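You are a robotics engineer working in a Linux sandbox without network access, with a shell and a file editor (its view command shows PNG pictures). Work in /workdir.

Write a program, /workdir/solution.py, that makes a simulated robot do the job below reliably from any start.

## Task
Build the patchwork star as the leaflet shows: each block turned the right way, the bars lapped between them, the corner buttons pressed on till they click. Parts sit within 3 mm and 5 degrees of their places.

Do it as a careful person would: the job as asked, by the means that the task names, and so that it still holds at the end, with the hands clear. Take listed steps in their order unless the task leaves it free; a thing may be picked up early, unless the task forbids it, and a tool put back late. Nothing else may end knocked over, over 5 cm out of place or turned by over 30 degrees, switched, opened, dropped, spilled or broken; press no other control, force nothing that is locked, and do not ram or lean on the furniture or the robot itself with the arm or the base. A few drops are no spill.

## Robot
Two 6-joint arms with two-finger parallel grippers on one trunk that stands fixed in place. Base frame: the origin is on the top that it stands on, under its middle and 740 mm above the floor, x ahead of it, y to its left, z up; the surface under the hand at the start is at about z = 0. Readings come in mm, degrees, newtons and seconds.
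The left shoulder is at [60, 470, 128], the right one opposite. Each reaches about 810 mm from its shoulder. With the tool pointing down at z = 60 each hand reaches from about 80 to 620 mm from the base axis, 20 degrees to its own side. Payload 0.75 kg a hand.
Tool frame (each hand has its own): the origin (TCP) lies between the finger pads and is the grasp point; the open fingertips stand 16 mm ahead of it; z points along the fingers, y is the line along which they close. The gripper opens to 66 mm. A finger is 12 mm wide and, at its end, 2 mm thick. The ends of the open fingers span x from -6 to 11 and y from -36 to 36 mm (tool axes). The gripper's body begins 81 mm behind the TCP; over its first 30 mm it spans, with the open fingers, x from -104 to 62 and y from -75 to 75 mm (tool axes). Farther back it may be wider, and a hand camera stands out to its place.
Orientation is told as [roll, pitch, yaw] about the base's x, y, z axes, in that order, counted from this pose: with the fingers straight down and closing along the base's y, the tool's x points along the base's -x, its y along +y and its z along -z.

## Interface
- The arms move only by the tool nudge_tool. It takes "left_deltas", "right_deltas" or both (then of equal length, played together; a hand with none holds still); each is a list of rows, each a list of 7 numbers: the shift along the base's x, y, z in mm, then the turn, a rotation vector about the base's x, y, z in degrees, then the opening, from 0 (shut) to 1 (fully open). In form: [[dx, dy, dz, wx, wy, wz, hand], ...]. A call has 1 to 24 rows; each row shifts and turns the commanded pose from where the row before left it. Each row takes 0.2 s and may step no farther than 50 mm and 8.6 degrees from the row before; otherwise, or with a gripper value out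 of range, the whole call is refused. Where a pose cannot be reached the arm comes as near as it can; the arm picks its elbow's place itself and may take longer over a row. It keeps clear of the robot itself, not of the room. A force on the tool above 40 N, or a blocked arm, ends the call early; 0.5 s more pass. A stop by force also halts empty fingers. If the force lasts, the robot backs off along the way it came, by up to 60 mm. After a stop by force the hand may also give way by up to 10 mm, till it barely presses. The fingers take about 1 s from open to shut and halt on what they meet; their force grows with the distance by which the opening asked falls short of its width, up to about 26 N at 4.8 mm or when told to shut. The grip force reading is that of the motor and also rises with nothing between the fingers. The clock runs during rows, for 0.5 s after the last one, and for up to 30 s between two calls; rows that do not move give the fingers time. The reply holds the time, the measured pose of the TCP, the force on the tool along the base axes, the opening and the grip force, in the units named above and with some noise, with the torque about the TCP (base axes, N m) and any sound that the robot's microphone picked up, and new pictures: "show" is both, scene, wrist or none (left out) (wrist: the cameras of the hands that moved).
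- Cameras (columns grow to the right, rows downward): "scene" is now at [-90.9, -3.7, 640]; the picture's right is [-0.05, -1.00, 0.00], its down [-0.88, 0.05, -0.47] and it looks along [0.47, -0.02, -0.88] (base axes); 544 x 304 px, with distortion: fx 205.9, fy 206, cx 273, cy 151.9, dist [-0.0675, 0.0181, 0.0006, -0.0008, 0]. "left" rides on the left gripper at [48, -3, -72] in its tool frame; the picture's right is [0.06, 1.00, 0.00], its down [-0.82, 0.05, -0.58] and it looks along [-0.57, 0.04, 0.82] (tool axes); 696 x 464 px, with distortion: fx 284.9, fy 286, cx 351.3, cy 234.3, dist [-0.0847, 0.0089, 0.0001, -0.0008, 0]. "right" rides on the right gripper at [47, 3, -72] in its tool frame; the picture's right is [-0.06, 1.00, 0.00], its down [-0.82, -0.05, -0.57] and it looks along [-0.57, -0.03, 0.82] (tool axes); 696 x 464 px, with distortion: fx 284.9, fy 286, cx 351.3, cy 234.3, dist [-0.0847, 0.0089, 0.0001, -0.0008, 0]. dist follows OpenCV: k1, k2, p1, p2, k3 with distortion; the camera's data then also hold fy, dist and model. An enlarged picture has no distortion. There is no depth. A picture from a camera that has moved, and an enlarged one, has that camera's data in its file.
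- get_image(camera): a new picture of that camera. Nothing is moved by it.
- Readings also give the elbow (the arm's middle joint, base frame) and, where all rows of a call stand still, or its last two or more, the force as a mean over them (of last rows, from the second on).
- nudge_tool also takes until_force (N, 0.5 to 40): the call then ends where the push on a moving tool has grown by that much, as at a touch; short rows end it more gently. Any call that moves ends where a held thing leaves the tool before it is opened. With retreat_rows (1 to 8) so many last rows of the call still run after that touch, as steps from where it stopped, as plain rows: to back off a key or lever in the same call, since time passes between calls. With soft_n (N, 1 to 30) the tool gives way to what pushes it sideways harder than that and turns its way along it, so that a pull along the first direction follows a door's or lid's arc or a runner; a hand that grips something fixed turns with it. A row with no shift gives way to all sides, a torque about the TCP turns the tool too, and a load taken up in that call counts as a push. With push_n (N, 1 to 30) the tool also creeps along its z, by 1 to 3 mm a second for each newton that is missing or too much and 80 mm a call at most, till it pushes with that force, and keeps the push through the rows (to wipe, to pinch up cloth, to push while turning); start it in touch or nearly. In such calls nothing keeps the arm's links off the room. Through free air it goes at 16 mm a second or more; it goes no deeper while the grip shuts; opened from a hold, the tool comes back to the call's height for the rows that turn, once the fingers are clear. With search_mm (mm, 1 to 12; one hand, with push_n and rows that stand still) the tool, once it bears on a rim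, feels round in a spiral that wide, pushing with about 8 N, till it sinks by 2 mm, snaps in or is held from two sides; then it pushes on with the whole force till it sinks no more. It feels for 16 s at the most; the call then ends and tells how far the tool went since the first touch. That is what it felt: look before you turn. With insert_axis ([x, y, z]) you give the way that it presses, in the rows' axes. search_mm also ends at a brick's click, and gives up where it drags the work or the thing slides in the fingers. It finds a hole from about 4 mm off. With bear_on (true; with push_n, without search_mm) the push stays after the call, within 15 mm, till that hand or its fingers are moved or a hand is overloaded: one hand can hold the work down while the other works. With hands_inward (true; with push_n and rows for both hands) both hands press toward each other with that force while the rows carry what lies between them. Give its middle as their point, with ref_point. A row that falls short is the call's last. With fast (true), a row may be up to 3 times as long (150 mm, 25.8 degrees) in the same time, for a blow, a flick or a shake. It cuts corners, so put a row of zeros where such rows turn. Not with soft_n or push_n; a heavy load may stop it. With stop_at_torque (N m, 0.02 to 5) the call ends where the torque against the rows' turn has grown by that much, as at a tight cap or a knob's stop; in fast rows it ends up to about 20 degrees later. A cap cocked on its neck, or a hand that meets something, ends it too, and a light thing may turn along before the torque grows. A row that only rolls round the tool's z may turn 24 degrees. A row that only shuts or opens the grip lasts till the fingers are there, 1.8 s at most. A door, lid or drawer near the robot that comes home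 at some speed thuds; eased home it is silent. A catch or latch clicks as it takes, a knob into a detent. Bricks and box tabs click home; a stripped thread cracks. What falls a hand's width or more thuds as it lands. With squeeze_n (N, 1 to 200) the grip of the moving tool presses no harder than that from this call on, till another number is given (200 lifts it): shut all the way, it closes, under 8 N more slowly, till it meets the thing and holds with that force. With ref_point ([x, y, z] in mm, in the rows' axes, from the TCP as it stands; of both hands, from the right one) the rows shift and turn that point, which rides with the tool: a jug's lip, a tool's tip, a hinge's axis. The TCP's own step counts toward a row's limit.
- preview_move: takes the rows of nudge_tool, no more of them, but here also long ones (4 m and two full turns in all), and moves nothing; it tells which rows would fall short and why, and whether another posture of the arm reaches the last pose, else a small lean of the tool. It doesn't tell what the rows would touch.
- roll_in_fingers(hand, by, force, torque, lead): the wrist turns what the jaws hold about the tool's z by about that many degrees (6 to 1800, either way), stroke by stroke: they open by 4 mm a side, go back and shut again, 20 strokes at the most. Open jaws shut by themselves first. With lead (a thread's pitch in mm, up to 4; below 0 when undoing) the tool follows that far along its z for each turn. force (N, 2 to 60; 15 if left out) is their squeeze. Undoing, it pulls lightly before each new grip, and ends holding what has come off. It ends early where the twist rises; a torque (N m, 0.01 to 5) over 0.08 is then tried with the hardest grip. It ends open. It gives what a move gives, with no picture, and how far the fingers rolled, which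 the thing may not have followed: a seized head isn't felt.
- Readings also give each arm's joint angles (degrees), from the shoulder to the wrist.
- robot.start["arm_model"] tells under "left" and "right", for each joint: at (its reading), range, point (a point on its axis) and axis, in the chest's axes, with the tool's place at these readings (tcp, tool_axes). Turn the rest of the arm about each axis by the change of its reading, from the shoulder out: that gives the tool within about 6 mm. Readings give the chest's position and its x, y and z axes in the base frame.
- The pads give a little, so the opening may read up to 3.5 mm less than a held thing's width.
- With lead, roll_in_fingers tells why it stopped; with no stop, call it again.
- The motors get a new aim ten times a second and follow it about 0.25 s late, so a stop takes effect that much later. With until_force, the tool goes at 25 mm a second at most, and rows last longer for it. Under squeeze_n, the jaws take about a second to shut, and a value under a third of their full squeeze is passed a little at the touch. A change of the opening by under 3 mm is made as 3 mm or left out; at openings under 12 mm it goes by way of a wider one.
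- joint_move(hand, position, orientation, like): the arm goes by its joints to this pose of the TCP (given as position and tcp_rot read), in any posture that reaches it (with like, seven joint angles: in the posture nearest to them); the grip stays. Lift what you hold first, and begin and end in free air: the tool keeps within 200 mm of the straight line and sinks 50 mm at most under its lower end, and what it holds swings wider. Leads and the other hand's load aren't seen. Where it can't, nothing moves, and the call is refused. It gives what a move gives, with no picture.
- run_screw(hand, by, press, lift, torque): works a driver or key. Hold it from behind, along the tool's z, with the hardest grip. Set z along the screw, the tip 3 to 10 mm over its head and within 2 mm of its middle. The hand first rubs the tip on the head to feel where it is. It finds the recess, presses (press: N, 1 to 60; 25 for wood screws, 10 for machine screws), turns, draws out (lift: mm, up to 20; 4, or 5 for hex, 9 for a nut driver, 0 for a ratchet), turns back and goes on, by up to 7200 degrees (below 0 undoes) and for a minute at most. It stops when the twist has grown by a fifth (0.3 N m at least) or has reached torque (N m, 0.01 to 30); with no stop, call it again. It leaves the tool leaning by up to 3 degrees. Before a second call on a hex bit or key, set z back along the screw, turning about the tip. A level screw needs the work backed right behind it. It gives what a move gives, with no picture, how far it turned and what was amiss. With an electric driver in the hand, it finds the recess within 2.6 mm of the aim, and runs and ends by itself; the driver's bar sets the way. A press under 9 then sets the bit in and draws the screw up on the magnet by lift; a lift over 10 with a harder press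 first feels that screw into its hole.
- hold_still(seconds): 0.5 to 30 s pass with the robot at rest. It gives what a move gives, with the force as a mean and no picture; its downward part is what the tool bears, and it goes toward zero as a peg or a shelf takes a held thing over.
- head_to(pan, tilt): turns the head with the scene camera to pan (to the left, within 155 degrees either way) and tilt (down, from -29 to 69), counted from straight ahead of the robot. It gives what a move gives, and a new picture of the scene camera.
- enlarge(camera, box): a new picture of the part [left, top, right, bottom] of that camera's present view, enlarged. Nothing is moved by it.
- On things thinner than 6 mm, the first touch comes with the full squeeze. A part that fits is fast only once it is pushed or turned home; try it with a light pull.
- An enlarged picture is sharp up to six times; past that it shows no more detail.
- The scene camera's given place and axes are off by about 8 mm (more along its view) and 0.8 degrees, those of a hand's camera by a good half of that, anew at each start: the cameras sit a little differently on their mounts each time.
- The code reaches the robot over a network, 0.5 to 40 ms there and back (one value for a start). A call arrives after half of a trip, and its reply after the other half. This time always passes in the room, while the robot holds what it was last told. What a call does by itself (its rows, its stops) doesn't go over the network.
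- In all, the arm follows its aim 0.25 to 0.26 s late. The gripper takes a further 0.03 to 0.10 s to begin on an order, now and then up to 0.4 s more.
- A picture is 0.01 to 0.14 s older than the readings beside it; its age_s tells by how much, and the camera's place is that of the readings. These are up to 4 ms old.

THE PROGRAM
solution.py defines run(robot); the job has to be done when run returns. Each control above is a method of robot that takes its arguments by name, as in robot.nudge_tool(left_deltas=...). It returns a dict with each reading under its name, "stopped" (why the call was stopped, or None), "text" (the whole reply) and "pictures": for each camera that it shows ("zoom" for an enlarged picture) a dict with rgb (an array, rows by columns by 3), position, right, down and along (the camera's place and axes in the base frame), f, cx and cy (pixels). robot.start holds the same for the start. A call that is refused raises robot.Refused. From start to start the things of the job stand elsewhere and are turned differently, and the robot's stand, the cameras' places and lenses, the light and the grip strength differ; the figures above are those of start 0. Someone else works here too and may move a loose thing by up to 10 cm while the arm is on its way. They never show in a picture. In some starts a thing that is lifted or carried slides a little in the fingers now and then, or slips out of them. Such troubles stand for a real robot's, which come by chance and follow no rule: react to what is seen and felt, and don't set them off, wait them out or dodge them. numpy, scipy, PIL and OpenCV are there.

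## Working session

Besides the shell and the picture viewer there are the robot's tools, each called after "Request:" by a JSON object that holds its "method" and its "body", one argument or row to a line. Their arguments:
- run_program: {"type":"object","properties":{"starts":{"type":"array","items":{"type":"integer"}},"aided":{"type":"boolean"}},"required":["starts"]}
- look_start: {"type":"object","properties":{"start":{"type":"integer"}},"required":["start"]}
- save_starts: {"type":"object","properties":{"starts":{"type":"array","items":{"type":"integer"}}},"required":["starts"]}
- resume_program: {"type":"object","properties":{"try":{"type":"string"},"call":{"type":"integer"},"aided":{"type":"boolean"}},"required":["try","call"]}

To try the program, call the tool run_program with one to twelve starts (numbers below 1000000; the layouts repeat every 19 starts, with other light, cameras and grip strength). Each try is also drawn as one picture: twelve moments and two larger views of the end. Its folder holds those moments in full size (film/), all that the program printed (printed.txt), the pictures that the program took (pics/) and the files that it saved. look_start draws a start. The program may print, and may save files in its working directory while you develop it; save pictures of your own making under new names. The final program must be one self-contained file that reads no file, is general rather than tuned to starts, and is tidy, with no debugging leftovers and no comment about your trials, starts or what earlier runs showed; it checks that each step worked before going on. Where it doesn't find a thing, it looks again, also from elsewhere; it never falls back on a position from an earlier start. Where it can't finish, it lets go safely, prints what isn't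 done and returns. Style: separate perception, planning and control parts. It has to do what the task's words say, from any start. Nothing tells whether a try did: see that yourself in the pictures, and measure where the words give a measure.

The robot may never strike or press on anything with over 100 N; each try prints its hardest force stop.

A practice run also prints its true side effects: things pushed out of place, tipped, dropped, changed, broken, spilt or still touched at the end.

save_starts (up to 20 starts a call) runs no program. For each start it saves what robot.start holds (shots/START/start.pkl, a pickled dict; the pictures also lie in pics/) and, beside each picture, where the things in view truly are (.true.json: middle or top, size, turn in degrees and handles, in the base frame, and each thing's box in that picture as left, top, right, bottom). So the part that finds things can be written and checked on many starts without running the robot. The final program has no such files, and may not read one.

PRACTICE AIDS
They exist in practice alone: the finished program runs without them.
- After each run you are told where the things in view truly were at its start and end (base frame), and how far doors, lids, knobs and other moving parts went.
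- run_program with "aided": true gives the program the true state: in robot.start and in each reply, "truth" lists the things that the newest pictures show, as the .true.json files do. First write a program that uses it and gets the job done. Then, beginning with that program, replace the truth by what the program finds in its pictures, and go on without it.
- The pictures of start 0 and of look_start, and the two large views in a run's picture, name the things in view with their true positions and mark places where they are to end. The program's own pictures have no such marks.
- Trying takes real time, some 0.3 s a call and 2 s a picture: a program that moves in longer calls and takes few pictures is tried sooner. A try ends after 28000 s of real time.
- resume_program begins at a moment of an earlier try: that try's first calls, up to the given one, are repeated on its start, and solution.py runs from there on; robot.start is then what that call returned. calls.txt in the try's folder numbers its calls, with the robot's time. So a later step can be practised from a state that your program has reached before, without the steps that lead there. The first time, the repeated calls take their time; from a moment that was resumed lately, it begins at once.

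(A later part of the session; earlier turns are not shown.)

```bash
            raise Setback(f"the fingers did not close on the {self.kind.name}")
        arm.cargo = Part(self.kind, held)

    def take(self):
        self.workshop.make_room(self.arm)
        self.world.doubted = self.move.part
        self.grasp(self.move.part.place)
        self.world.doubted = None
        self.world.parts.remove(self.move.part)
        self.arm.rise_to(CARRY_HEIGHT)
        self.see_held([self.arm.picture()], fresh=True)

    def take_over(self):
        """Has the other hand hold out the bar, and takes it from there."""
        giver = self.other
        self.workshop.go(giver, self.move.part.place @ inverse(giver.cargo.place))
        giver.relax()
        self.grasp(giver.tool @ giver.cargo.place)
        giver.release()
        self.workshop.make_room(self.arm)
        self.see_held([self.arm.picture()], fresh=True)

    def set_down(self, insist=False):
        """Stands the part at the goal; unless told to insist, keeps hold of it where something else lies there."""
        def over_goal(height):
            return shifted(self.move.goal, height * UP) @ inverse(self.arm.cargo.place)

        self.workshop.go(self.arm, over_goal(CARRY_HEIGHT))
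        self.see_held([self.arm.picture()])
        self.arm.move(over_goal(8))
        self.arm.move(over_goal(-2), 0.15, touching=True)
        height = self.place[2, 3] - self.move.goal[2, 3]
        dbg('down', pose_twist(inverse(self.move.goal) @ self.place), self.arm.force)  #DBG
        if height > 5 and not insist:
            raise Setback(f"something lies where the {self.kind.name} was to be put down")
        self.world.parts.append(settled(Part(self.kind, shifted(self.place, -height * UP))))
        self.arm.release()


class Fitter(Handler):
    """Brings the part of a planned move into its slot, and makes sure that it sits there."""

    TRIMS = ((0, 0), (0, 0), (1.5, 0), (-1.5, 0), (0, 1), (0, -1), (3, 0), (-3, 0))
    LIGHT_PUSH, FIRM_PUSH, HARD_PUSH = 8.0, 18.0, 30.0

    def __init__(self, workshop, move):
        super().__init__(workshop, move)
        self.slot, self.clicks = move.slot, self.arm.clicks
        self.board, self.seat_on_board = self.world.board, inverse(self.world.board) @ move.goal

    @property
    def seat(self):
        return self.board @ self.seat_on_board

    @property
    def error(self):
        return misplacement(self.kind, self.place, self.seat)

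    @property
    def ends(self):
        return end_heights(self.kind, self.place, self.seat)

    @property
    def clicked(self):
        return self.arm.clicks > self.clicks

    def over_seat(self, height, aside=(0, 0)):
        grip = inverse(self.arm.cargo.place) if self.arm.cargo else self.move.grip
        return self.seat @ level_pose(*aside, height) @ grip

    def built(self):
        return [(shape, self.board @ local) for shape, local in self.world.assembly()]

    def fill(self):
        self.take()
        self.workshop.go(self.arm, self.over_seat(CARRY_HEIGHT - self.seat[2, 3]))
        self.fit_in()
        self.make_sure(by_sight=True)

    def approve(self):
        """Makes sure of a part that has dropped into its slot."""
        self.workshop.go(self.arm, self.over_seat(CARRY_HEIGHT - self.seat[2, 3]))
        self.make_sure(by_sight=False)
        self.world.parts.remove(self.move.part)

    def see_board(self, pushing=False, with_head=True):
        """Measures where the board stands for this hand; returns its picture and, for a dark bar, one of the head."""
        picture, part = self.arm.picture(pushing), [(self.kind.shape, self.place if self.arm.cargo else self.seat)]
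        fit = track_board(picture, self.world, part)
        dbg('  board', round(fit.quality, 2), len(fit.points), pose_twist(inverse(self.world.board) @ fit.place))  #DBG
        if fit.quality < 0.6:
            raise Setback("the board is not where it was")
        self.world.board, self.board = levelled(fit.place), fit.place
        if self.kind is DARK and with_head:
            from_head = self.workshop.close_up(carry(self.seat, lattice((-135, 135), (-45, 45), (0, 70))))
            fit = refine([from_head], self.world.assembly(), self.board, HEAD_SPREAD, part, (20, 6))
            from_head.place = self.board @ inverse(fit.place) @ from_head.place
            keep('head', cam=from_head.place, outline=self.arm.outline())  #DBG
            dbg('  head', round(fit.quality, 2))  #DBG
            if fit.quality > 0.6:
                return [picture, from_head]
        return [picture]

    def look(self, pushing=False, with_head=True):
        """Measures the seat and the held part together."""
        k = len(REC[0].log)  #DBG
        pictures = self.see_board(pushing, with_head)
        if not self.see_held(pictures, self.built()):
            raise Setback(f"the {self.kind.name} sits badly in the fingers")
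        keep('look', k=k, hand=self.arm.hand, kind=self.kind.name, cam=pictures[0].place, tool=self.arm.tool, place=self.place, board=self.board, seat=self.seat, filled=[x.filled for x in self.world.slots])  #DBG
        dbg('look', self.error, self.arm.force)  #DBG

    def fit_in(self):
        """Lines the part up over its seat and sinks it; where it catches, draws it out and aims a little aside."""
        arm, top = self.arm, self.slot.catches[0]
        by_fixed_bar = self.kind.family == "block" and self.slot.local[1, 3] > PITCH / 2
        aside = self.seat_on_board[:2, :2].T @ (0, -3 * by_fixed_bar)
        self.look(with_head=False)
        arm.settle(self.over_seat(max(top, BAR_HEIGHT * by_fixed_bar) + 15, aside), 2)
        for attempt, trim in enumerate(self.TRIMS):
            arm.move(self.over_seat(top + 9, aside))
            self.look()
            for height in (top + 5.5, top + 2):
                arm.move(self.over_seat(height, trim))
            dbg('ready', self.error, arm.force)  #DBG
            if all(self.sink_past(catch, trim) for catch in self.slot.catches):
                self.sink_home()
                dbg('RESULT', self.kind.name, self.slot.local[:2, 3], 'tries', attempt + 1)  #DBG
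                arm.release()
                return
            self.draw_out(top + 15)
        raise Setback(f"the {self.kind.name} does not go in")

    def sink_past(self, catch, trim):
        """Lowers the part a little below the height of a catch; tells whether it slid past."""
        for depth in (3, 5, 7, 9):
            if self.ends.mean() < catch - 2.2 or self.arm.force[2] > self.LIGHT_PUSH:
                break
            self.arm.move(self.over_seat(catch - depth, trim), 0.07, touching=True)
            dbg('tap', self.error, self.arm.force)  #DBG
        if self.kind.family == "bar":
            self.look(pushing=True)
        low, high = self.ends
        return low + high < 2 * (catch - 1.8) and high - low < 3.5

    def sink_home(self):
        """Lowers the part down its guides till the fingers can go no lower, or a button clicks."""
        end = HANDLING[self.kind.family].short_of_seat
        for goal in (end, end - 2):
            if self.error[2] > end + 0.8 and self.arm.force[2] < self.LIGHT_PUSH:
                self.arm.move(self.over_seat(goal, self.error[:2] / 2), 0.1, touching=True)
                dbg('sink', self.error, self.arm.force)  #DBG
        if self.kind is BUTTON:
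            self.bear_down(self.FIRM_PUSH)

    def draw_out(self, height):
        """Lifts the part off its guides; a bar is kept level on the way, or it would wedge on a pin."""
        for _ in range(8 * (self.kind.family == "bar")):
            low, high = self.ends
            if low > self.slot.catches[0]:
                break
            if self.arm.force[2] < -self.LIGHT_PUSH:
                self.arm.release()
                raise Setback(f"the {self.kind.name} is stuck")
            self.arm.move(self.over_seat(max(high + 3, low + 7), self.error[:2]), 0.15, touching=True)
            self.look()
        self.arm.move(self.over_seat(height, self.error[:2]), 0.25)

    def bear_down(self, push):
        """Pushes down, giving way to the side, till a click or till the push is reached."""
        arm = self.arm
        for _ in range(20):
            if self.clicked or arm.force[2] > push:
                break
            sideways = np.linalg.norm(arm.force[:2])
            arm.nudge((*(0.5 * arm.force[:2] * max(0.0, 1 - 4 / (sideways + 1e-9))), -2, 0, 0, 0))
            dbg('bear', arm.tool[:3, 3], arm.force, 'CLICK' * self.clicked)  #DBG

    def make_sure(self, by_sight):
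        """Looks at the part in its slot, and presses it home unless it is plainly there or has clicked."""
        k = len(REC[0].log)  #DBG
        pictures = self.see_board()
        fit = track_seated(pictures, self.kind, self.seat, self.built())
        keep('check', k=k, hand=self.arm.hand, kind=self.kind.name, cam=pictures[0].place, tool=self.arm.tool, place=fit.place, board=self.board, seat=self.seat, filled=[x.filled for x in self.world.slots])  #DBG
        dbg('CHECK', round(fit.quality, 2), pose_twist(inverse(self.seat) @ fit.place))  #DBG
        x, y, height, turn = misplacement(self.kind, fit.place, self.seat)
        if self.kind is BUTTON and self.clicked:
            self.slot.filled = True
        elif fit.quality > 0.5 and np.hypot(x, y) < 2.5 and abs(turn) < 3:
            plain = by_sight and self.kind is not BUTTON and height < 2
            self.slot.filled = plain or self.press_home() or self.press_home()
        if not self.slot.filled:
            raise Setback(f"the {self.kind.name} does not sit in its place")

    def press_home(self):
        """Presses on the part's top, a bar's toward both ends; tells whether it was felt to sit down."""
        heights = [self.press(along) for along in ((-PITCH, PITCH) if self.kind.family == "bar" else [0])]
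        return self.clicked or max(np.abs(heights)) < (2 if self.kind is BUTTON else 3.2)

    def press(self, along):
        """Presses with the shut fingertips; returns how far over its height in the finished star they met the part."""
        arm, turn = self.arm, self.arm.tool[:3, :3]
        spot = carry(self.seat, (along, 0, self.kind.height))
        tool = pose(spot - turn @ FINGERTIP, turn)
        arm.open_to(0)
        arm.settle(shifted(tool, 22 * UP), 2)
        arm.move(shifted(tool, 9 * UP), 0.2, touching=True)
        if arm.force[2] < self.LIGHT_PUSH:
            arm.move(shifted(tool, 2 * UP), 0.1, touching=True)
        self.bear_down(self.HARD_PUSH if self.kind is BUTTON else 1.5 * self.LIGHT_PUSH)
        self.see_board(pushing=True, with_head=False)
        height = carry(inverse(self.seat) @ arm.tool, FINGERTIP)[2] - self.kind.height
        dbg('press', height, arm.force, 'CLICK' * self.clicked)  #DBG
        arm.relax()
        arm.rise_to(CARRY_HEIGHT + 10)
        return height
E
cat > src/90_job.py <<'E'

# ======================================================================================
# The job
# ======================================================================================


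class Job:
    """Fills the slots step by step; after a setback it takes stock, clears up and plans anew."""

    PATIENCE = 12

    def __init__(self, robot):
        self.workshop = Workshop(robot)
        self.world, self.planner = self.workshop.world, self.workshop.planner
        self.troubles = (Setback, robot.Refused, ValueError)
        self.calibrated, self.inspected, self.visited = False, False, []

    def build(self):
        idle = 0
        while idle < self.PATIENCE:
            left = len(self.world.open_slots())
            try:
                if self.work():
                    return
            except self.troubles as trouble:
                dbg('SETBACK', trouble); isinstance(trouble, Setback) or print(traceback.format_exc()[-600:])  #DBG
                print(f"Setback: {trouble}.")
            idle = 0 if len(self.world.open_slots()) < left else idle + 1

    def work(self):
        """Takes stock and works on from there; tells whether the star is finished."""
        self.free_hands()
        if not self.calibrated:
            self.workshop.calibrate()
            self.calibrated = True
        if not self.world.open_slots() and self.inspect():
            return True
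        self.workshop.survey()
        dbg('SURVEY', len(self.world.parts), len(self.world.open_slots()))  #DBG
        while self.world.open_slots() and not self.world.strays() and self.make_move():
            self.planner.failures.clear()
        if self.world.strays():
            self.clear_up(self.world.strays()[0])
        return False

    def make_move(self):
        """Brings one part to its slot or toward it; where none can be had, shifts what may be in the way instead."""
        snapshot(self.workshop)  #DBG
        slots, busy = self.world.next_slots(), self.workshop.busy
        parts = [part for part in self.world.parts if any(part.kind is slot.kind for slot in slots)]
        if not parts:
            raise Setback(f"no {slots[0].kind.name} is to be found")
        move = self.planner.next_move(parts, slots, busy and busy.hand)
        if move is None:
            self.shift(parts[0])
            return False
        dbg('MOVE', move.hand, move.part.kind.name, move.part.place[:2, 3], move.slot and move.slot.local[:2, 3], 'lean', round(180 - tilt_of(move.grip)), 'reach', round(np.linalg.norm((move.goal[:3, 3] - self.planner.kinematics[move.hand].shoulder)[:2])))  #DBG
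        self.planner.failures.append(move.manner)
        stage(self, move)  #DBG
        if move.slot:
            Fitter(self.workshop, move).fill()
        else:
            handler = Handler(self.workshop, move)
            handler.take()
            handler.set_down()
        return True

    def clear_up(self, stray):
        """Presses a fallen part home if it has dropped into its slot, else picks it up."""
        snapshot(self.workshop)  #DBG
        for slot in self.world.next_slots():
            move = slot not in self.visited and lies_in(stray, slot, self.world.board) and self.planner.visit(stray, slot)
            if move:
                dbg('VISIT', move.hand, stray.kind.name)  #DBG
                self.visited.append(slot)
                Fitter(self.workshop, move).approve()
                return
        self.shift(stray)

    def shift(self, part):
        """Stands a part on the open table; where the fingers can't get at it, one of its neighbours."""
        def gap(other):
            return clearance(carry(other.place, other.kind.shape.points), [(part.kind.shape, part.place)], 50)

        neighbours = sorted((other for other in self.world.parts if other is not part and gap(other) < 50), key=gap)
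        move = next(filter(None, map(self.planner.rescue, [part] + neighbours)), None)
        if move is None:
            raise Setback(f"the {part.kind.name} can't be gripped")
        dbg('RESCUE', move.hand, move.part.kind.name, move.part.middle, 'cost', move.cost, 'room', move.room, 'pad', carry(move.grip, PAD_POINT), 'dir', move.grip[:3, 2])  #DBG
        self.planner.failures.append(move.manner)
        Handler(self.workshop, move).take()
        self.put_down(self.workshop.arms[move.hand])

    def put_down(self, arm):
        """Stands what a hand holds on the open table; a bar that it can't stand upright changes hands first."""
        kind, grip = arm.cargo.kind, inverse(arm.cargo.place)
        if kind.family == "bar" and grip[2, 2] > -0.5:
            move = self.planner.handover(arm.hand, arm.cargo)
            if move:
                dbg('HANDOVER', move.hand, move.part.middle, round(yaw_of(move.part.place)), 'cost', move.cost, 'pad', carry(move.grip, PAD_POINT))  #DBG
                self.planner.failures.append(move.manner)
                Handler(self.workshop, move).take_over()
                return self.put_down(self.workshop.arms[move.hand])
        view = self.workshop.glance()
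        spots = [spot for spot in self.planner.free_spots(arm.cargo) if view.bare(kind, spot)]
        move = self.planner.putting_down(arm.hand, arm.cargo, spots)
        dbg('PUT', len(spots), move and (move.goal[:3, 3], round(tilt_of(move.goal)), move.cost))  #DBG
        return Handler(self.workshop, move).set_down(insist=True) if move else arm.abandon()

    def free_hands(self):
        """Draws the hands clear of the table's things, and puts down what one of them still holds."""
        arms = [arm for arm in self.workshop.arms.values() if arm.away and self.calibrated]
        for arm in sorted(arms, key=lambda each: each.holding):
            if arm.holding and not any(other.holding for other in arms if other is not arm):
                self.workshop.make_room(arm)
                arm.rise_to(CARRY_HEIGHT)
                self.put_down(arm)
            else:
                arm.release()

    def inspect(self):
        """A last look at the whole star; a slot that does not show its part's colours is opened once more."""
        self.workshop.rest()
        view = self.workshop.glance()
        snapshot(self.workshop)  #DBG
        wrong = [] if self.inspected else [slot for slot in self.world.slots if not shows_colours(view, self.world, slot)]
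        self.inspected = True
        for slot in wrong:
            slot.filled = False
        return not wrong

    def leave(self):
        """Lets go safely, parks the hands and tells what is left to do."""
        try:
            for arm in self.workshop.arms.values():
                if arm.holding:
                    arm.abandon()
                elif arm.away:
                    arm.release()
            self.workshop.rest()
        except self.troubles as trouble:
            print(f"The hands are not parked: {trouble}.")
        left = [slot.kind.name for slot in self.world.open_slots()]
        print(f"Not in place: {', '.join(left)}." if left else "The star is finished.")


def run(robot):
    robot = Rec(robot)  #DBG
    job = Job(robot)
    try:
        job.build()
    finally:
        job.leave()
        robot.save()  #DBG
E
python3 - <<'E'
p='/workdir/src/70_workshop.py'; s=open(p).read()
s=s.replace('''    def go(self, arm, tool, route=None):
        """Brings a hand to a pose; the other hand makes room first."""
        other = self.arms[other_hand(arm.hand)]
        if other.away:
            self.swing(other, rest_pose(other.hand))
        self.swing(arm, tool, route)
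''','''    def make_room(self, arm):
        """Parks the other hand."""
        other = self.arms[other_hand(arm.hand)]
        if other.away:
            self.swing(other, rest_pose(other.hand))
        self.busy = arm

    def go(self, arm, tool, route=None):
        self.make_room(arm)
        self.swing(arm, tool, route)
''')
open(p,'w').write(s)
E
grep -n "FULL_GAP\|taking_gap\|leaving_gap\|\.width" src/*.py | head -40
```

```text
src/20_models.py:180:        self.half_size, self.width, self.height = np.array(half_size, float), 2 * half_size[1], height
src/50_plan.py:6:FULL_GAP = 66.0
src/50_plan.py:54:    finger = FINGER + (0, min(gap, FULL_GAP) / 2, 0)
src/50_plan.py:66:    return kind.height if abs(grip[2, 1]) > 0.7 else kind.width
src/50_plan.py:93:        face = (kind.width if roll % 180 else kind.height) / 2
src/50_plan.py:177:        points, bodies = hand_points(kind.width + room), bodies + [ROBOT_FEET]
src/50_plan.py:270:        bodies, points = self.world.bodies() + [ROBOT_FEET], hand_points(FULL_GAP)
src/50_plan.py:290:        points = hand_points(kind.width + TAKING_ROOM)
src/50_plan.py:339:        points, bodies = hand_points(FULL_GAP), self.world.bodies() + [ROBOT_FEET]
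src/60_arm.py:30:        self.opening = min(1.0, self.gap / FULL_GAP)
src/60_arm.py:44:        points = hand_points(max(self.gap, self.opening * FULL_GAP))
src/60_arm.py:174:        self.opening = float(np.clip(gap / FULL_GAP, 0, 1))
src/80_handle.py:49:        arm.opening = min(1.0, (width + self.move.room) / FULL_GAP)
```

```bash
cd /workdir && ls && wc -l src/*.py dev/* && cat dev/build.sh && cat dev/rec.py
```

```text
dev
pics
runs
shots
solution.py
src
src_013
src_014
start0
tmp
    14 src/00_head.py
   214 src/10_geom.py
   294 src/20_models.py
   180 src/30_vision.py
   193 src/35_find.py
   129 src/36_stray.py
    79 src/37_track.py
    54 src/40_calibrate.py
   368 src/50_plan.py
   184 src/60_arm.py
   185 src/70_workshop.py
   278 src/80_handle.py
   154 src/90_job.py
    12 dev/brief.py
     3 dev/build.sh
     7 dev/calls.py
    24 dev/e1.py
    19 dev/e2.py
    33 dev/e3.py
    67 dev/e4.py
    69 dev/e5.py
    15 dev/e6.py
    43 dev/e7.py
    78 dev/e8.py
    18 dev/e9.py
    26 dev/kin.py
    77 dev/lib.py
    17 dev/mont.py
     4 dev/ov.py
    20 dev/plot.py
    27 dev/rec.py
     3 dev/seg.sh
    14 dev/sum.py
    21 dev/tries.py
   120 dev/trk.py
    26 dev/x2.py
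    92 dev/xlib.py
  3161 total
#!/bin/bash
# development build: sources + recorder
cd /workdir && cat src/*.py dev/rec.py > solution.py && python3 -c "import ast;ast.parse(open('solution.py').read())" && wc -l solution.py
import pickle, time, traceback
np.set_printoptions(suppress=True,precision=2,linewidth=200)
REC=[]
def dbg(*a):
    with open('dbg.txt','a') as f: print(len(REC[0].log)-1 if REC else '',*[round(v,2) if isinstance(v,float) else v for v in a],file=f)
class Rec:
    """development wrapper: logs every call"""
    def __init__(s,robot):
        s.robot=robot; s.start=robot.start; s.Refused=robot.Refused; s.t0=time.time(); s.tag=None
        s.log=[('start',{},s.strip(robot.start),None)]; s.extra=lambda:{}; REC[:]=[s]; s.notes=[]
    def strip(s,r):
        o={k:v for k,v in r.items() if k!='pictures'}
        o['pictures']={c:{k:(v if k!='rgb' else cv2.imencode('.png',v)[1]) for k,v in p.items()} for c,p in r.get('pictures',{}).items()}
        return o
    def __getattr__(s,name):
        def f(**kw):
            r=getattr(s.robot,name)(**kw)
            s.log.append((name,kw,s.strip(r),dict(tag=s.tag,t=time.time()-s.t0,**s.extra())))
            return r
        return f
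    def save(s): pickle.dump(s.log,open('log.pkl','wb')); pickle.dump(s.notes,open('notes.pkl','wb')); print('real time',round(time.time()-s.t0))
def keep(what,**kw): REC[0].notes.append((len(REC[0].log)-1,what,kw))
def snapshot(w):
    keep('state',board=w.world.board,filled=[s.filled for s in w.world.slots],parts=[(p.kind.name,p.place) for p in w.world.parts],
         fixtures=[(s.boxes,T) for s,T in w.world.fixtures],errors={h:a.model.errors for h,a in w.arms.items()},
         mounts={h:a.model.rated_mount for h,a in w.arms.items()},aims={h:a.aim for h,a in w.arms.items()},
         head=w.head_correction,whites=dict(w.whites),busy=w.busy and w.busy.hand)
```

```bash
cd /workdir && cat src/00*.py src/10*.py src/20*.py
```

```text
"""Builds the patchwork star: nine blocks, three light bars, four dark bars and four buttons.

Parts of this file: geometry, models of the parts, perception, planning, control, and the job itself.
Lengths are in mm and angles in degrees; poses are 4 x 4 matrices.
"""
import functools
import itertools
from dataclasses import dataclass, field

import cv2
import numpy as np
from scipy.optimize import least_squares, linear_sum_assignment
from scipy.spatial.transform import Rotation

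# ======================================================================================
# Geometry
# ======================================================================================

HANDS = ("left", "right")
UP = np.array([0.0, 0.0, 1.0])
FINGERS_DOWN = np.diag([-1.0, 1.0, -1.0])


def rotation(vector):
    return cv2.Rodrigues(np.radians(np.asarray(vector, float)))[0]


def rotation_vector(matrix):
    return Rotation.from_matrix(matrix).as_rotvec(degrees=True)


def pose(position=(0, 0, 0), matrix=None):
    result = np.eye(4)
    result[:3, 3] = position
    if matrix is not None:
        result[:3, :3] = matrix
    return result


def level_pose(x, y, z=0.0, yaw=0.0):
    return pose((x, y, z), rotation((0, 0, yaw)))


def tool_pose(position, yaw, lean):
    """Fingers down and turned by yaw; a positive lean brings the hand's camera over the fingertips."""
    return pose(position, rotation((0, 0, yaw)) @ rotation((0, lean, 0)) @ FINGERS_DOWN)


def inverse(transform):
    back = transform[:3, :3].T
    return pose(-back @ transform[:3, 3], back)


def carry(transform, points):
    return np.asarray(points, float) @ transform[:3, :3].T + transform[:3, 3]


def twist_pose(twist):
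    return pose(twist[:3], rotation(twist[3:]))


def pose_twist(transform):
    return np.r_[transform[:3, 3], rotation_vector(transform[:3, :3])]


def shifted(transform, shift):
    return pose(shift) @ transform


def unit(vector):
    return vector / np.linalg.norm(vector)


def wrap(angle, period=360.0):
    return (angle + period / 2) % period - period / 2


def yaw_of(transform):
    return float(np.degrees(np.arctan2(transform[1, 0], transform[0, 0])))


def tilt_of(transform):
    return float(np.degrees(np.arccos(np.clip(transform[2, 2], -1, 1))))


def nearest_rotation(matrix):
    left, _, right = np.linalg.svd(matrix)
    return left @ right


def camera_pose(data):
    return pose(data["position"], nearest_rotation(np.c_[data["right"], data["down"], data["along"]]))


class Kinematics:
    """Closed-form model of one arm; q holds waist, shoulder, elbow and the three wrist joints."""

    JOINTS = [0, 1, 3, 4, 5, 6]

    def __init__(self, start, hand):
        model = start["arm_model"][hand]
        points = np.array(model["point"], float)
        self.sign = np.sign(model["axis"][0][2])
        self.shoulder = points[1] + np.round(start["chest position"])
        self.limits = np.array(model["range"], float)[self.JOINTS]
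        upper = points[3] - points[1]
        self.upper = np.linalg.norm(upper)
        self.fore = np.linalg.norm(points[5] - points[3])
        self.hand = np.linalg.norm(np.array(model["tcp"]) - points[5])
        azimuth = np.radians(self.sign * model["at"][0])
        outward = upper[:2] @ [np.cos(azimuth), np.sin(azimuth)]
        self.bend = np.degrees(np.arctan2(outward, upper[2])) - model["at"][1]

    def chain(self, q):
        """Returns the elbow, the wrist's middle, the tool's pose and the six joint axes."""
        waist = rotation((0, 0, self.sign * q[0]))
        elbow = self.shoulder + self.upper * (waist @ rotation((0, q[1] + self.bend, 0)))[:, 2]
        forearm = waist @ rotation((0, q[1] + q[2], 0)) @ rotation((0, 0, self.sign * q[3]))
        wrist = elbow + self.fore * forearm[:, 2]
        tool = forearm @ rotation((0, q[4], 0)) @ rotation((0, 0, self.sign * q[5]))
        axes = np.array([self.sign * UP, waist[:, 1], waist[:, 1],
                         self.sign * forearm[:, 2], forearm[:, 1], self.sign * tool[:, 2]])
        return elbow, wrist, pose(wrist + self.hand * tool[:, 2], tool), axes

    def forward(self, q):
        return self.chain(q)[2]

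    def load(self, q):
        """Rough torque, in N m, that the arm's weight puts on each joint."""
        elbow, wrist, tool, axes = self.chain(q)
        on_wrist = 0.8 * (carry(tool, (-10, 0, -100)) - wrist)
        on_elbow = on_wrist + 1.45 * (wrist - elbow)
        on_shoulder = on_elbow + 2.2 * (elbow - self.shoulder)
        levers = np.array([on_shoulder, on_shoulder, on_elbow, on_wrist, on_wrist, on_wrist])
        return 9.81e-3 * (levers[:, 0] * axes[:, 1] - levers[:, 1] * axes[:, 0])

    def solve(self, tool):
        """Joint angles with the elbow up and the wrist bent downward, or None out of reach."""
        x, y, z = tool[:3, 3] - self.hand * tool[:3, 2] - self.shoulder
        reach = np.sqrt(x * x + y * y + z * z)
        cosine = (reach ** 2 - self.upper ** 2 - self.fore ** 2) / (2 * self.upper * self.fore)
        if abs(cosine) >= 1:
            return None
        knee = np.arccos(cosine)
        upper = np.arctan2(np.hypot(x, y), z) - np.arctan2(self.fore * np.sin(knee), self.upper + self.fore * cosine)
        azimuth, upper, knee = np.degrees([np.arctan2(y, x), upper, knee])
        w = (rotation((0, 0, azimuth)) @ rotation((0, upper + knee, 0))).T @ tool[:3, :3]
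        roll, pitch, spin = np.degrees([np.arctan2(w[1, 2], w[0, 2]), np.arccos(np.clip(w[2, 2], -1, 1)),
                                        np.arctan2(w[2, 1], -w[2, 0])])
        return np.array([self.sign * azimuth, upper - self.bend, knee + self.bend,
                         self.sign * roll, pitch, self.sign * spin])

    def jacobian(self, q, point):
        """Shift of a point that rides on the tool, and the tool's turn, for one degree of each joint."""
        elbow, wrist, _, axes = self.chain(q)
        levers = point - np.array([self.shoulder, self.shoulder, elbow, wrist, wrist, wrist])
        return np.c_[np.radians(np.cross(axes, levers)), axes].T

    def margin(self, q):
        """Degrees left to the nearest joint limit, stretched elbow or straight wrist."""
        if q is None:
            return -np.inf
        return min((q - self.limits[:, 0]).min(), (self.limits[:, 1] - q).min(),
                   q[2] - self.bend - 12, q[4] - 10, 100 - abs(q[3]))

    def read(self, reply, hand):
        """Joint angles, finer than their own readings, from all readings of the arm together."""
        angles = np.array(reply[hand + "_joint angles"], float)[self.JOINTS]
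        turn = Rotation.from_euler("xyz", reply[hand + "_tcp_rot"], degrees=True).as_matrix() @ FINGERS_DOWN

        def misfit(q):
            elbow, _, tool, _ = self.chain(q)
            return np.r_[tool[:3, 3] - reply[hand + "_position"], 0.7 * (elbow - reply[hand + "_elbow"]),
                         2 * rotation_vector(tool[:3, :3] @ turn.T), 2 * (q - angles)]

        here = misfit(angles)
        slopes = np.array([misfit(angles + step) - here for step in np.eye(6) * 0.01]).T / 0.01
        return angles - np.linalg.lstsq(slopes, here, rcond=None)[0]

    def route(self, q_from, q_to, fractions):
        """Joint angles on a way that swings the wrist round the shoulder and keeps a held thing level."""
        ends = [self.chain(q) for q in (q_from, q_to)]
        polar = [np.array([np.hypot(*(wrist - self.shoulder)[:2]), np.radians(self.sign * q[0]), wrist[2]])
                 for (_, wrist, _, _), q in zip(ends, (q_from, q_to))]
        first, last = (tool[:3, :3] for _, _, tool, _ in ends)
        rough = self.sign * ((q_to[0] - q_from[0]) - (q_to[5] - q_from[5]))
        exact = np.degrees(np.arctan2(last[1, 1], last[0, 1]) - np.arctan2(first[1, 1], first[0, 1]))
        yaw = rough + wrap(exact - rough)
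        rest = rotation_vector(first.T @ rotation((0, 0, -yaw)) @ last)
        way = []
        for t in fractions:
            radius, azimuth, height = polar[0] + t * (polar[1] - polar[0])
            turn = rotation((0, 0, yaw * t)) @ first @ rotation(rest * t)
            wrist = np.r_[self.shoulder[:2] + radius * np.array([np.cos(azimuth), np.sin(azimuth)]), height]
            way.append(self.solve(pose(wrist + self.hand * turn[:, 2], turn)))
        return way


class ArmModel:
    """Where one hand and its camera truly are for given joint readings.

    errors holds six joint offsets, six joint flexes per N m of load, and the twist of the camera's mount.
    """

    SPREAD = np.array([3] * 6 + [0.01, 0.1, 0.3, 0.7, 0.5, 0.3] + [4, 4, 7, 0.4, 0.4, 0.4])

    def __init__(self, start, hand):
        self.kinematics = Kinematics(start, hand)
        rated_tool = self.kinematics.forward(self.kinematics.read(start, hand))
        self.rated_mount = inverse(rated_tool) @ camera_pose(start["pictures"][hand])
        self.errors = np.zeros(len(self.SPREAD))

    @property
    def mount(self):
        return self.rated_mount @ twist_pose(self.errors[12:])

    def true_angles(self, q):
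        return q + self.errors[:6] + self.errors[6:12] * self.kinematics.load(q + self.errors[:6])

    def readings(self, angles):
        """The joint readings at which the joints truly stand at these angles."""
        q = angles - self.errors[:6]
        for _ in range(2):
            q = q + angles - self.true_angles(q)
        return q

    def tool(self, q):
        return self.kinematics.forward(self.true_angles(q))

# ======================================================================================
# Models of the parts and of the finished star
# ======================================================================================

PITCH = 71.0
PLATE = 12.0
STUD_HALF, STUD = 10.0, 8.0
BLOCK_HALF, BLOCK_HEIGHT = 27.0, 18.0
BAR_HALF_LENGTH, BAR_HALF_WIDTH, BAR_HEIGHT, LAP = 114.5, 8.0, 28.0, 14.0
BUTTON_RADIUS, BUTTON_HEIGHT, CHAMFER = 12.0, 14.0, 1.5
PIN_RADIUS, HOLE_RADIUS = 2.9, 3.6
SHORT_PIN_TOP, TALL_PIN_TOP = PLATE + 11.5, PLATE + 36.5
RIM = 1.5 * PITCH
GRAZING = 0.13


def lattice(xs, ys, zs):
    return np.stack(np.meshgrid(xs, ys, zs, indexing="ij"), axis=-1).reshape(-1, 3).astype(float)


class Shape:
    """A union of boxes and upright cylinders, with sample points along its edges and markings.

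    A box is (low corner, high corner), a cylinder (x, y, radius, bottom, top), a ring (x, y, radius, z)
    and a line (one end, other end). Outer edges are rounded with the given radius.
    """

    def __init__(self, boxes=(), cylinders=(), rings=(), lines=(), rounding=0.0, step=3.0):
        self.boxes = np.array(boxes, float).reshape(-1, 2, 3)
        self.cylinders = np.array(cylinders, float).reshape(-1, 5)
        self.rounding, self.colours = rounding, 0
        self.hulls = np.array([lattice(*box.T) for box in self.boxes] + [
            lattice((x - r, x + r), (y - r, y + r), (bottom, top)) for x, y, r, bottom, top in self.cylinders])
        self.low, self.high = self.hulls.min((0, 1)), self.hulls.max((0, 1))
        edges = [edge for box in self.boxes for edge in self._box_edges(box, step)]
        for x, y, radius, bottom, top in self.cylinders:
            edges += self._circle(x, y, radius, top, UP, step) + self._circle(x, y, radius, bottom, -UP, step)
        for x, y, radius, z in rings:
            edges += self._circle(x, y, radius, z, 0 * UP, step)
        for first, last in np.array(lines, float).reshape(-1, 2, 3):
            length = np.linalg.norm(last - first)
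            edges += [(point, (last - first) / length, 0 * UP, 0 * UP)
                      for point in np.linspace(first, last, int(length / step))]
        self.points, self.tangents, self.faces_a, self.faces_b = np.array(edges).transpose(1, 0, 2)

    def _box_edges(self, box, step):
        for axis in range(3):
            along, a, b = np.roll(np.eye(3), -axis, axis=0)
            count = max(1, int(np.ptp(box[:, axis]) / step))
            places = box[0, axis] + (np.arange(count) + 0.5) / count * np.ptp(box[:, axis])
            for i, j in itertools.product((0, 1), repeat=2):
                points = places[:, None] * along + a * box[i] + b * box[j]
                filled = sum(self._in_boxes(points + 0.05 * (u * a + v * b)).astype(int)
                             for u in (-1, 1) for v in (-1, 1))
                for point in points[filled == 1]:
                    yield point, along, (2 * i - 1) * a, (2 * j - 1) * b

    @staticmethod
    def _circle(x, y, radius, z, face, step):
        angles = np.linspace(0, 2 * np.pi, max(12, int(2 * np.pi * radius / step)), endpoint=False)
        spokes = np.c_[np.cos(angles), np.sin(angles), 0 * angles]
        return [(radius * spoke + (x, y, z), np.cross(UP, spoke), abs(face[2]) * spoke, face) for spoke in spokes]

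    def _in_boxes(self, points):
        return ((points[:, None] > self.boxes[:, 0]) & (points[:, None] < self.boxes[:, 1])).all(2).any(1)

    def outline(self, eye):
        """Points of the edges that face the eye, where they appear from there, and their tangents."""
        sight = (eye - self.points) / np.linalg.norm(eye - self.points, axis=1, keepdims=True)
        a, b = ((sight * faces).sum(1, keepdims=True) for faces in (self.faces_a, self.faces_b))
        bulge = np.where(np.minimum(a, b) < GRAZING, abs(b) * self.faces_a + abs(a) * self.faces_b, self.faces_a + self.faces_b)
        bulge /= np.linalg.norm(bulge, axis=1, keepdims=True) + 1e-9
        clear = (np.maximum(a, b)[:, 0] > GRAZING) | ~self.faces_a.any(1)
        points = [(self.points + self.rounding * (bulge - self.faces_a - self.faces_b))[clear]]
        sharp, tangents = [self.points[clear]], [self.tangents[clear]]
        for x, y, radius, bottom, top in self.cylinders:
            toward = eye[:2] - (x, y)
            opening = np.arccos(min(1.0, radius / (np.linalg.norm(toward) + 1e-9)))
            heights = np.linspace(bottom, top, 8)[1:-1, None] * UP
            for angle in np.arctan2(toward[1], toward[0]) + np.array([-opening, opening]):
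                flank = heights + (x + radius * np.cos(angle), y + radius * np.sin(angle), 0)
                points, sharp, tangents = points + [flank], sharp + [flank], tangents + [np.tile(UP, (6, 1))]
        facing = ~self.hides(eye, np.vstack(sharp))
        return np.vstack(points)[facing], np.vstack(tangents)[facing]

    def hides(self, eye, points, shrink=0.1):
        """Tells for each point whether the shape stands between it and the eye."""
        rays = points - eye
        rays = np.where(abs(rays) < 1e-9, 1e-9, rays)
        hidden = np.zeros(len(points), bool)
        for low, high in self.boxes:
            a, b = (low + shrink - eye) / rays, (high - shrink - eye) / rays
            enter, leave = np.minimum(a, b).max(1), np.maximum(a, b).min(1)
            hidden |= (enter < leave) & (enter < 1) & (leave > 0)
        for x, y, radius, bottom, top in self.cylinders:
            origin = eye[:2] - (x, y)
            square, linear = (rays[:, :2] ** 2).sum(1), rays[:, :2] @ origin
            root = np.sqrt(np.maximum(linear ** 2 - square * (origin @ origin - (radius - shrink) ** 2), 0))
            a, b = (bottom + shrink - eye[2]) / rays[:, 2], (top - shrink - eye[2]) / rays[:, 2]
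            enter = np.maximum((-linear - root) / square, np.minimum(a, b))
            leave = np.minimum((-linear + root) / square, np.maximum(a, b))
            hidden |= (enter < leave) & (enter < 1) & (leave > 0)
        return hidden

    def distance(self, points):
        """Distance of each point from the shape; below zero inside."""
        excess = [np.maximum(low - points, points - high) for low, high in self.boxes]
        excess += [np.c_[np.linalg.norm(points[:, :2] - (x, y), axis=1) - radius,
                         np.maximum(bottom - points[:, 2], points[:, 2] - top)]
                   for x, y, radius, bottom, top in self.cylinders]
        return np.min([np.linalg.norm(np.maximum(e, 0), axis=1) + np.minimum(e.max(1), 0) for e in excess], axis=0)


def slab(x, y, half_x, half_y, bottom, top):
    return (x - half_x, y - half_y, bottom), (x + half_x, y + half_y, top)


def bar_boxes(y, bottom, notches_up):
    beam, teeth = (bottom, bottom + LAP) if notches_up else (bottom + LAP, bottom)
    return ([slab(0, y, BAR_HALF_LENGTH, BAR_HALF_WIDTH, beam, beam + LAP)]
            + [slab(i * PITCH, y, BLOCK_HALF, BAR_HALF_WIDTH, teeth, teeth + LAP) for i in (-1, 0, 1)])


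def board_shape():
    """The board's fixed bar runs along its x axis, on its +y side."""
    studs = [slab(i * PITCH, j * PITCH, STUD_HALF, STUD_HALF, PLATE, PLATE + STUD)
             for i in (-1, 0, 1) for j in (-1, 0, 1)]
    pins = [(i * RIM, j * PITCH / 2, PIN_RADIUS, PLATE - 1, SHORT_PIN_TOP) for i in (-1, 1) for j in (-1, 1)]
    pins += [(i * RIM, j * RIM, PIN_RADIUS, PLATE - 1 + LAP * (j > 0), TALL_PIN_TOP) for i in (-1, 1) for j in (-1, 1)]
    return Shape([slab(0, 0, 122, 122, 3, PLATE)] + studs + bar_boxes(RIM, PLATE, True), pins, rounding=0.7)


def block_shape(split):
    """The coloured half of a split block points to its corner at +x, +y."""
    end, socket = BLOCK_HALF - 3, STUD_HALF * np.array([(1, 1, 0), (-1, 1, 0), (-1, -1, 0), (1, -1, 0)])
    seam = [((-end, end, BLOCK_HEIGHT), (end, -end, BLOCK_HEIGHT))] * split
    return Shape([slab(0, 0, BLOCK_HALF, BLOCK_HALF, 0, BLOCK_HEIGHT)], rounding=2.2, step=2.0,
                 lines=seam + list(zip(socket, np.roll(socket, 1, axis=0))))


def bar_shape(notches_up):
    holes = [(i * RIM, 0, HOLE_RADIUS, LAP if notches_up else BAR_HEIGHT) for i in (-1, 1)]
    return Shape(bar_boxes(0, 0, notches_up), rings=holes, rounding=0.8)


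def button_shape():
    return Shape(cylinders=[(0, 0, BUTTON_RADIUS, 0.5, BUTTON_HEIGHT - CHAMFER)],
                 rings=[(0, 0, BUTTON_RADIUS - CHAMFER, BUTTON_HEIGHT)], step=1.5)


# Colours as (log red/green, log blue/green, log brightness) against the grey table, with their tolerances.
COLOURS = {
    "grey": ((0.0, 0.0, -0.15), (0.035, 0.04, 0.22)),
    "black": ((0.0, 0.0, -1.15), (0.05, 0.06, 0.3)),
    "white": ((0.0, -0.02, 0.36), (0.035, 0.04, 0.1)),
    "cream": ((0.04, -0.1, 0.36), (0.035, 0.05, 0.16)),
    "board": ((0.11, -0.23, 0.22), (0.035, 0.045, 0.3)),
    "light": ((0.18, -0.31, 0.0), (0.035, 0.045, 0.3)),
    "dark": ((0.3, -0.25, -0.7), (0.07, 0.07, 0.28)),
    "red": ((0.8, -0.06, -0.5), (0.22, 0.06, 0.35)),
    "teal": ((-0.65, 0.0, -0.4), (0.22, 0.06, 0.35)),
    "yellow": ((0.21, -0.9, -0.15), (0.05, 0.2, 0.35)),
}
PALE = ("white", "cream")


def colour_bits(*names):
    return sum(1 << list(COLOURS).index(name) for name in set(names))


class Kind:
    """A sort of part: its shape, the turn after which it looks the same, and the colours it shows.

    probes are points inside it, paint the colours that show there, and halo points on the table around it.
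    """

    def __init__(self, name, family, shape, half_size, height, symmetry, colours):
        self.name, self.family, self.shape, self.symmetry = name, family, shape, symmetry
        self.half_size, self.width, self.height = np.array(half_size, float), 2 * half_size[1], height
        self.pieces, self.middle = [(shape, np.eye(4))], height / 2 * UP
        self.colours = shape.colours = colour_bits(*colours)
        xs, ys = (np.linspace(3 - half, half - 3, int(np.clip(half / 2.7, 2, 14 if family == "bar" else 8)))
                  for half in half_size)
        probes = lattice(xs, ys, (4, LAP - 1, LAP + 1, height - 1) if family == "bar" else (4, height - 2))
        in_socket = (abs(probes) < (STUD_HALF + 1, STUD_HALF + 1, STUD)).all(1) & (family == "block")
        self.probes = probes[(shape.distance(probes) < 0) & ~in_socket]
        self.paint = np.full(len(self.probes), self.colours)
        if symmetry == 360:
            top, across = self.probes[:, 2] > height / 2, self.probes[:, :2].sum(1)
            self.paint[top & (across > 3)] = colour_bits(colours[0])
            self.paint[top & (across < -3)] = colour_bits(*PALE)
        if family == "bar":
            self.paint[self.probes[:, 2] < height - 2] |= colour_bits("dark")
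        if family == "board":
            self.paint[(abs(self.probes[:, :2]) < RIM).all(1)] = ~colour_bits("grey", "black")
        around = lattice(*(np.linspace(-half - 10, half + 10, int(np.clip(half / 5, 4, 12))) for half in half_size), [0])
        self.halo = around[(abs(around[:, :2]) > self.half_size + 9).any(1)]


BLOCK_SIZE, BAR_SIZE = (BLOCK_HALF, BLOCK_HALF), (BAR_HALF_LENGTH, BAR_HALF_WIDTH)
TEAL = Kind("teal block", "block", block_shape(True), BLOCK_SIZE, BLOCK_HEIGHT, 360, ("teal", *PALE))
RED = Kind("red block", "block", block_shape(True), BLOCK_SIZE, BLOCK_HEIGHT, 360, ("red", *PALE))
YELLOW = Kind("yellow block", "block", block_shape(False), BLOCK_SIZE, BLOCK_HEIGHT, 90, ("yellow",))
LIGHT = Kind("light bar", "bar", bar_shape(True), BAR_SIZE, BAR_HEIGHT, 180, ("light",))
DARK = Kind("dark bar", "bar", bar_shape(False), BAR_SIZE, BAR_HEIGHT, 180, ("dark",))
BUTTON = Kind("button", "button", button_shape(), (BUTTON_RADIUS, BUTTON_RADIUS), BUTTON_HEIGHT, 1, PALE)
BOARD = Kind("board", "board", board_shape(), (122, 122), PLATE, 90, ("board", "light", "dark"))
TABLE = Shape([((-200, -900, -100), (800, 900, 0))], step=1000), np.eye(4)
ROBOT_FEET = Shape(cylinders=[(0, 0, 45, 0, 400), (60, 470, 105, 0, 150), (60, -470, 105, 0, 150)], step=100), np.eye(4)


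@dataclass(eq=False)
class Slot:
    """A place of the finished star: the leaflet's step that fills it, and its pose on the board.

    catches are the heights over its seat at which the part meets the stud, pins, blocks or bars that guide it.
    """

    step: int
    kind: Kind
    local: np.ndarray
    catches: tuple
    filled: bool = False


def star_slots():
    """The star of the leaflet: teal corners pointing outward, and a red pinwheel round a yellow middle."""
    tall, short = TALL_PIN_TOP - PLATE, SHORT_PIN_TOP - PLATE
    slots = [Slot(2, YELLOW, level_pose(0, 0, PLATE), (STUD,)),
             Slot(3, LIGHT, level_pose(0, -RIM, PLATE), (tall, BLOCK_HEIGHT))]
    for quarter in (level_pose(0, 0, 0, yaw) for yaw in (0, 90, 180, 270)):
        slots += [Slot(2, TEAL, quarter @ level_pose(PITCH, PITCH, PLATE), (STUD,)),
                  Slot(2, RED, quarter @ level_pose(0, PITCH, PLATE, -90), (STUD,)),
                  Slot(5, BUTTON, quarter @ level_pose(RIM, RIM, PLATE + BAR_HEIGHT), (tall - BAR_HEIGHT,))]
    for side in (-1, 1):
        slots += [Slot(3, LIGHT, level_pose(0, side * PITCH / 2, PLATE), (BLOCK_HEIGHT, short)),
                  Slot(4, DARK, level_pose(side * PITCH / 2, 0, PLATE, 90), (BAR_HEIGHT, BLOCK_HEIGHT, LAP)),
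                  Slot(4, DARK, level_pose(side * RIM, 0, PLATE, 90), (BAR_HEIGHT, tall - LAP, LAP))]
    return sorted(slots, key=lambda slot: slot.step)


@dataclass(eq=False)
class Part:
    """A loose part; a stray is one that does not stand upright on the table."""

    kind: Kind
    place: np.ndarray
    stray: bool = False

    @property
    def middle(self):
        return carry(self.place, self.kind.middle)


@dataclass
class World:
    """What is known of the table: the board, its slots, the loose parts and what stands in the way.

    doubted is a part that a hand set out to take and has not got hold of.
    """

    board: np.ndarray = None
    slots: list = field(default_factory=star_slots)
    parts: list = field(default_factory=list)
    fixtures: list = field(default_factory=list)
    doubted: Part = None

    def assembly(self):
        """The board and the parts that sit on it, each as (shape, pose on the board)."""
        return [(BOARD.shape, np.eye(4))] + [(slot.kind.shape, slot.local) for slot in self.slots if slot.filled]

    def bodies(self, without=None):
        """Everything on the table as (shape, pose)."""
        built = [] if self.board is None else [(shape, self.board @ local) for shape, local in self.assembly()]
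        return built + self.fixtures + [(part.kind.shape, part.place) for part in self.parts if part is not without]

    def open_slots(self):
        return [slot for slot in self.slots if not slot.filled]

    def strays(self):
        """The parts that have fallen, the topmost first."""
        return sorted((part for part in self.parts if part.stray), key=lambda part: -part.middle[2])

    def missing(self):
        """The kinds of the parts that are neither in their slots nor known to lie about."""
        kinds = [slot.kind for slot in self.open_slots()]
        for part in self.parts:
            kinds.remove(part.kind)
        return kinds

    def next_slots(self):
        """The open slots of the leaflet's first unfinished step."""
        return [slot for slot in self.open_slots() if slot.step == self.open_slots()[0].step]
```

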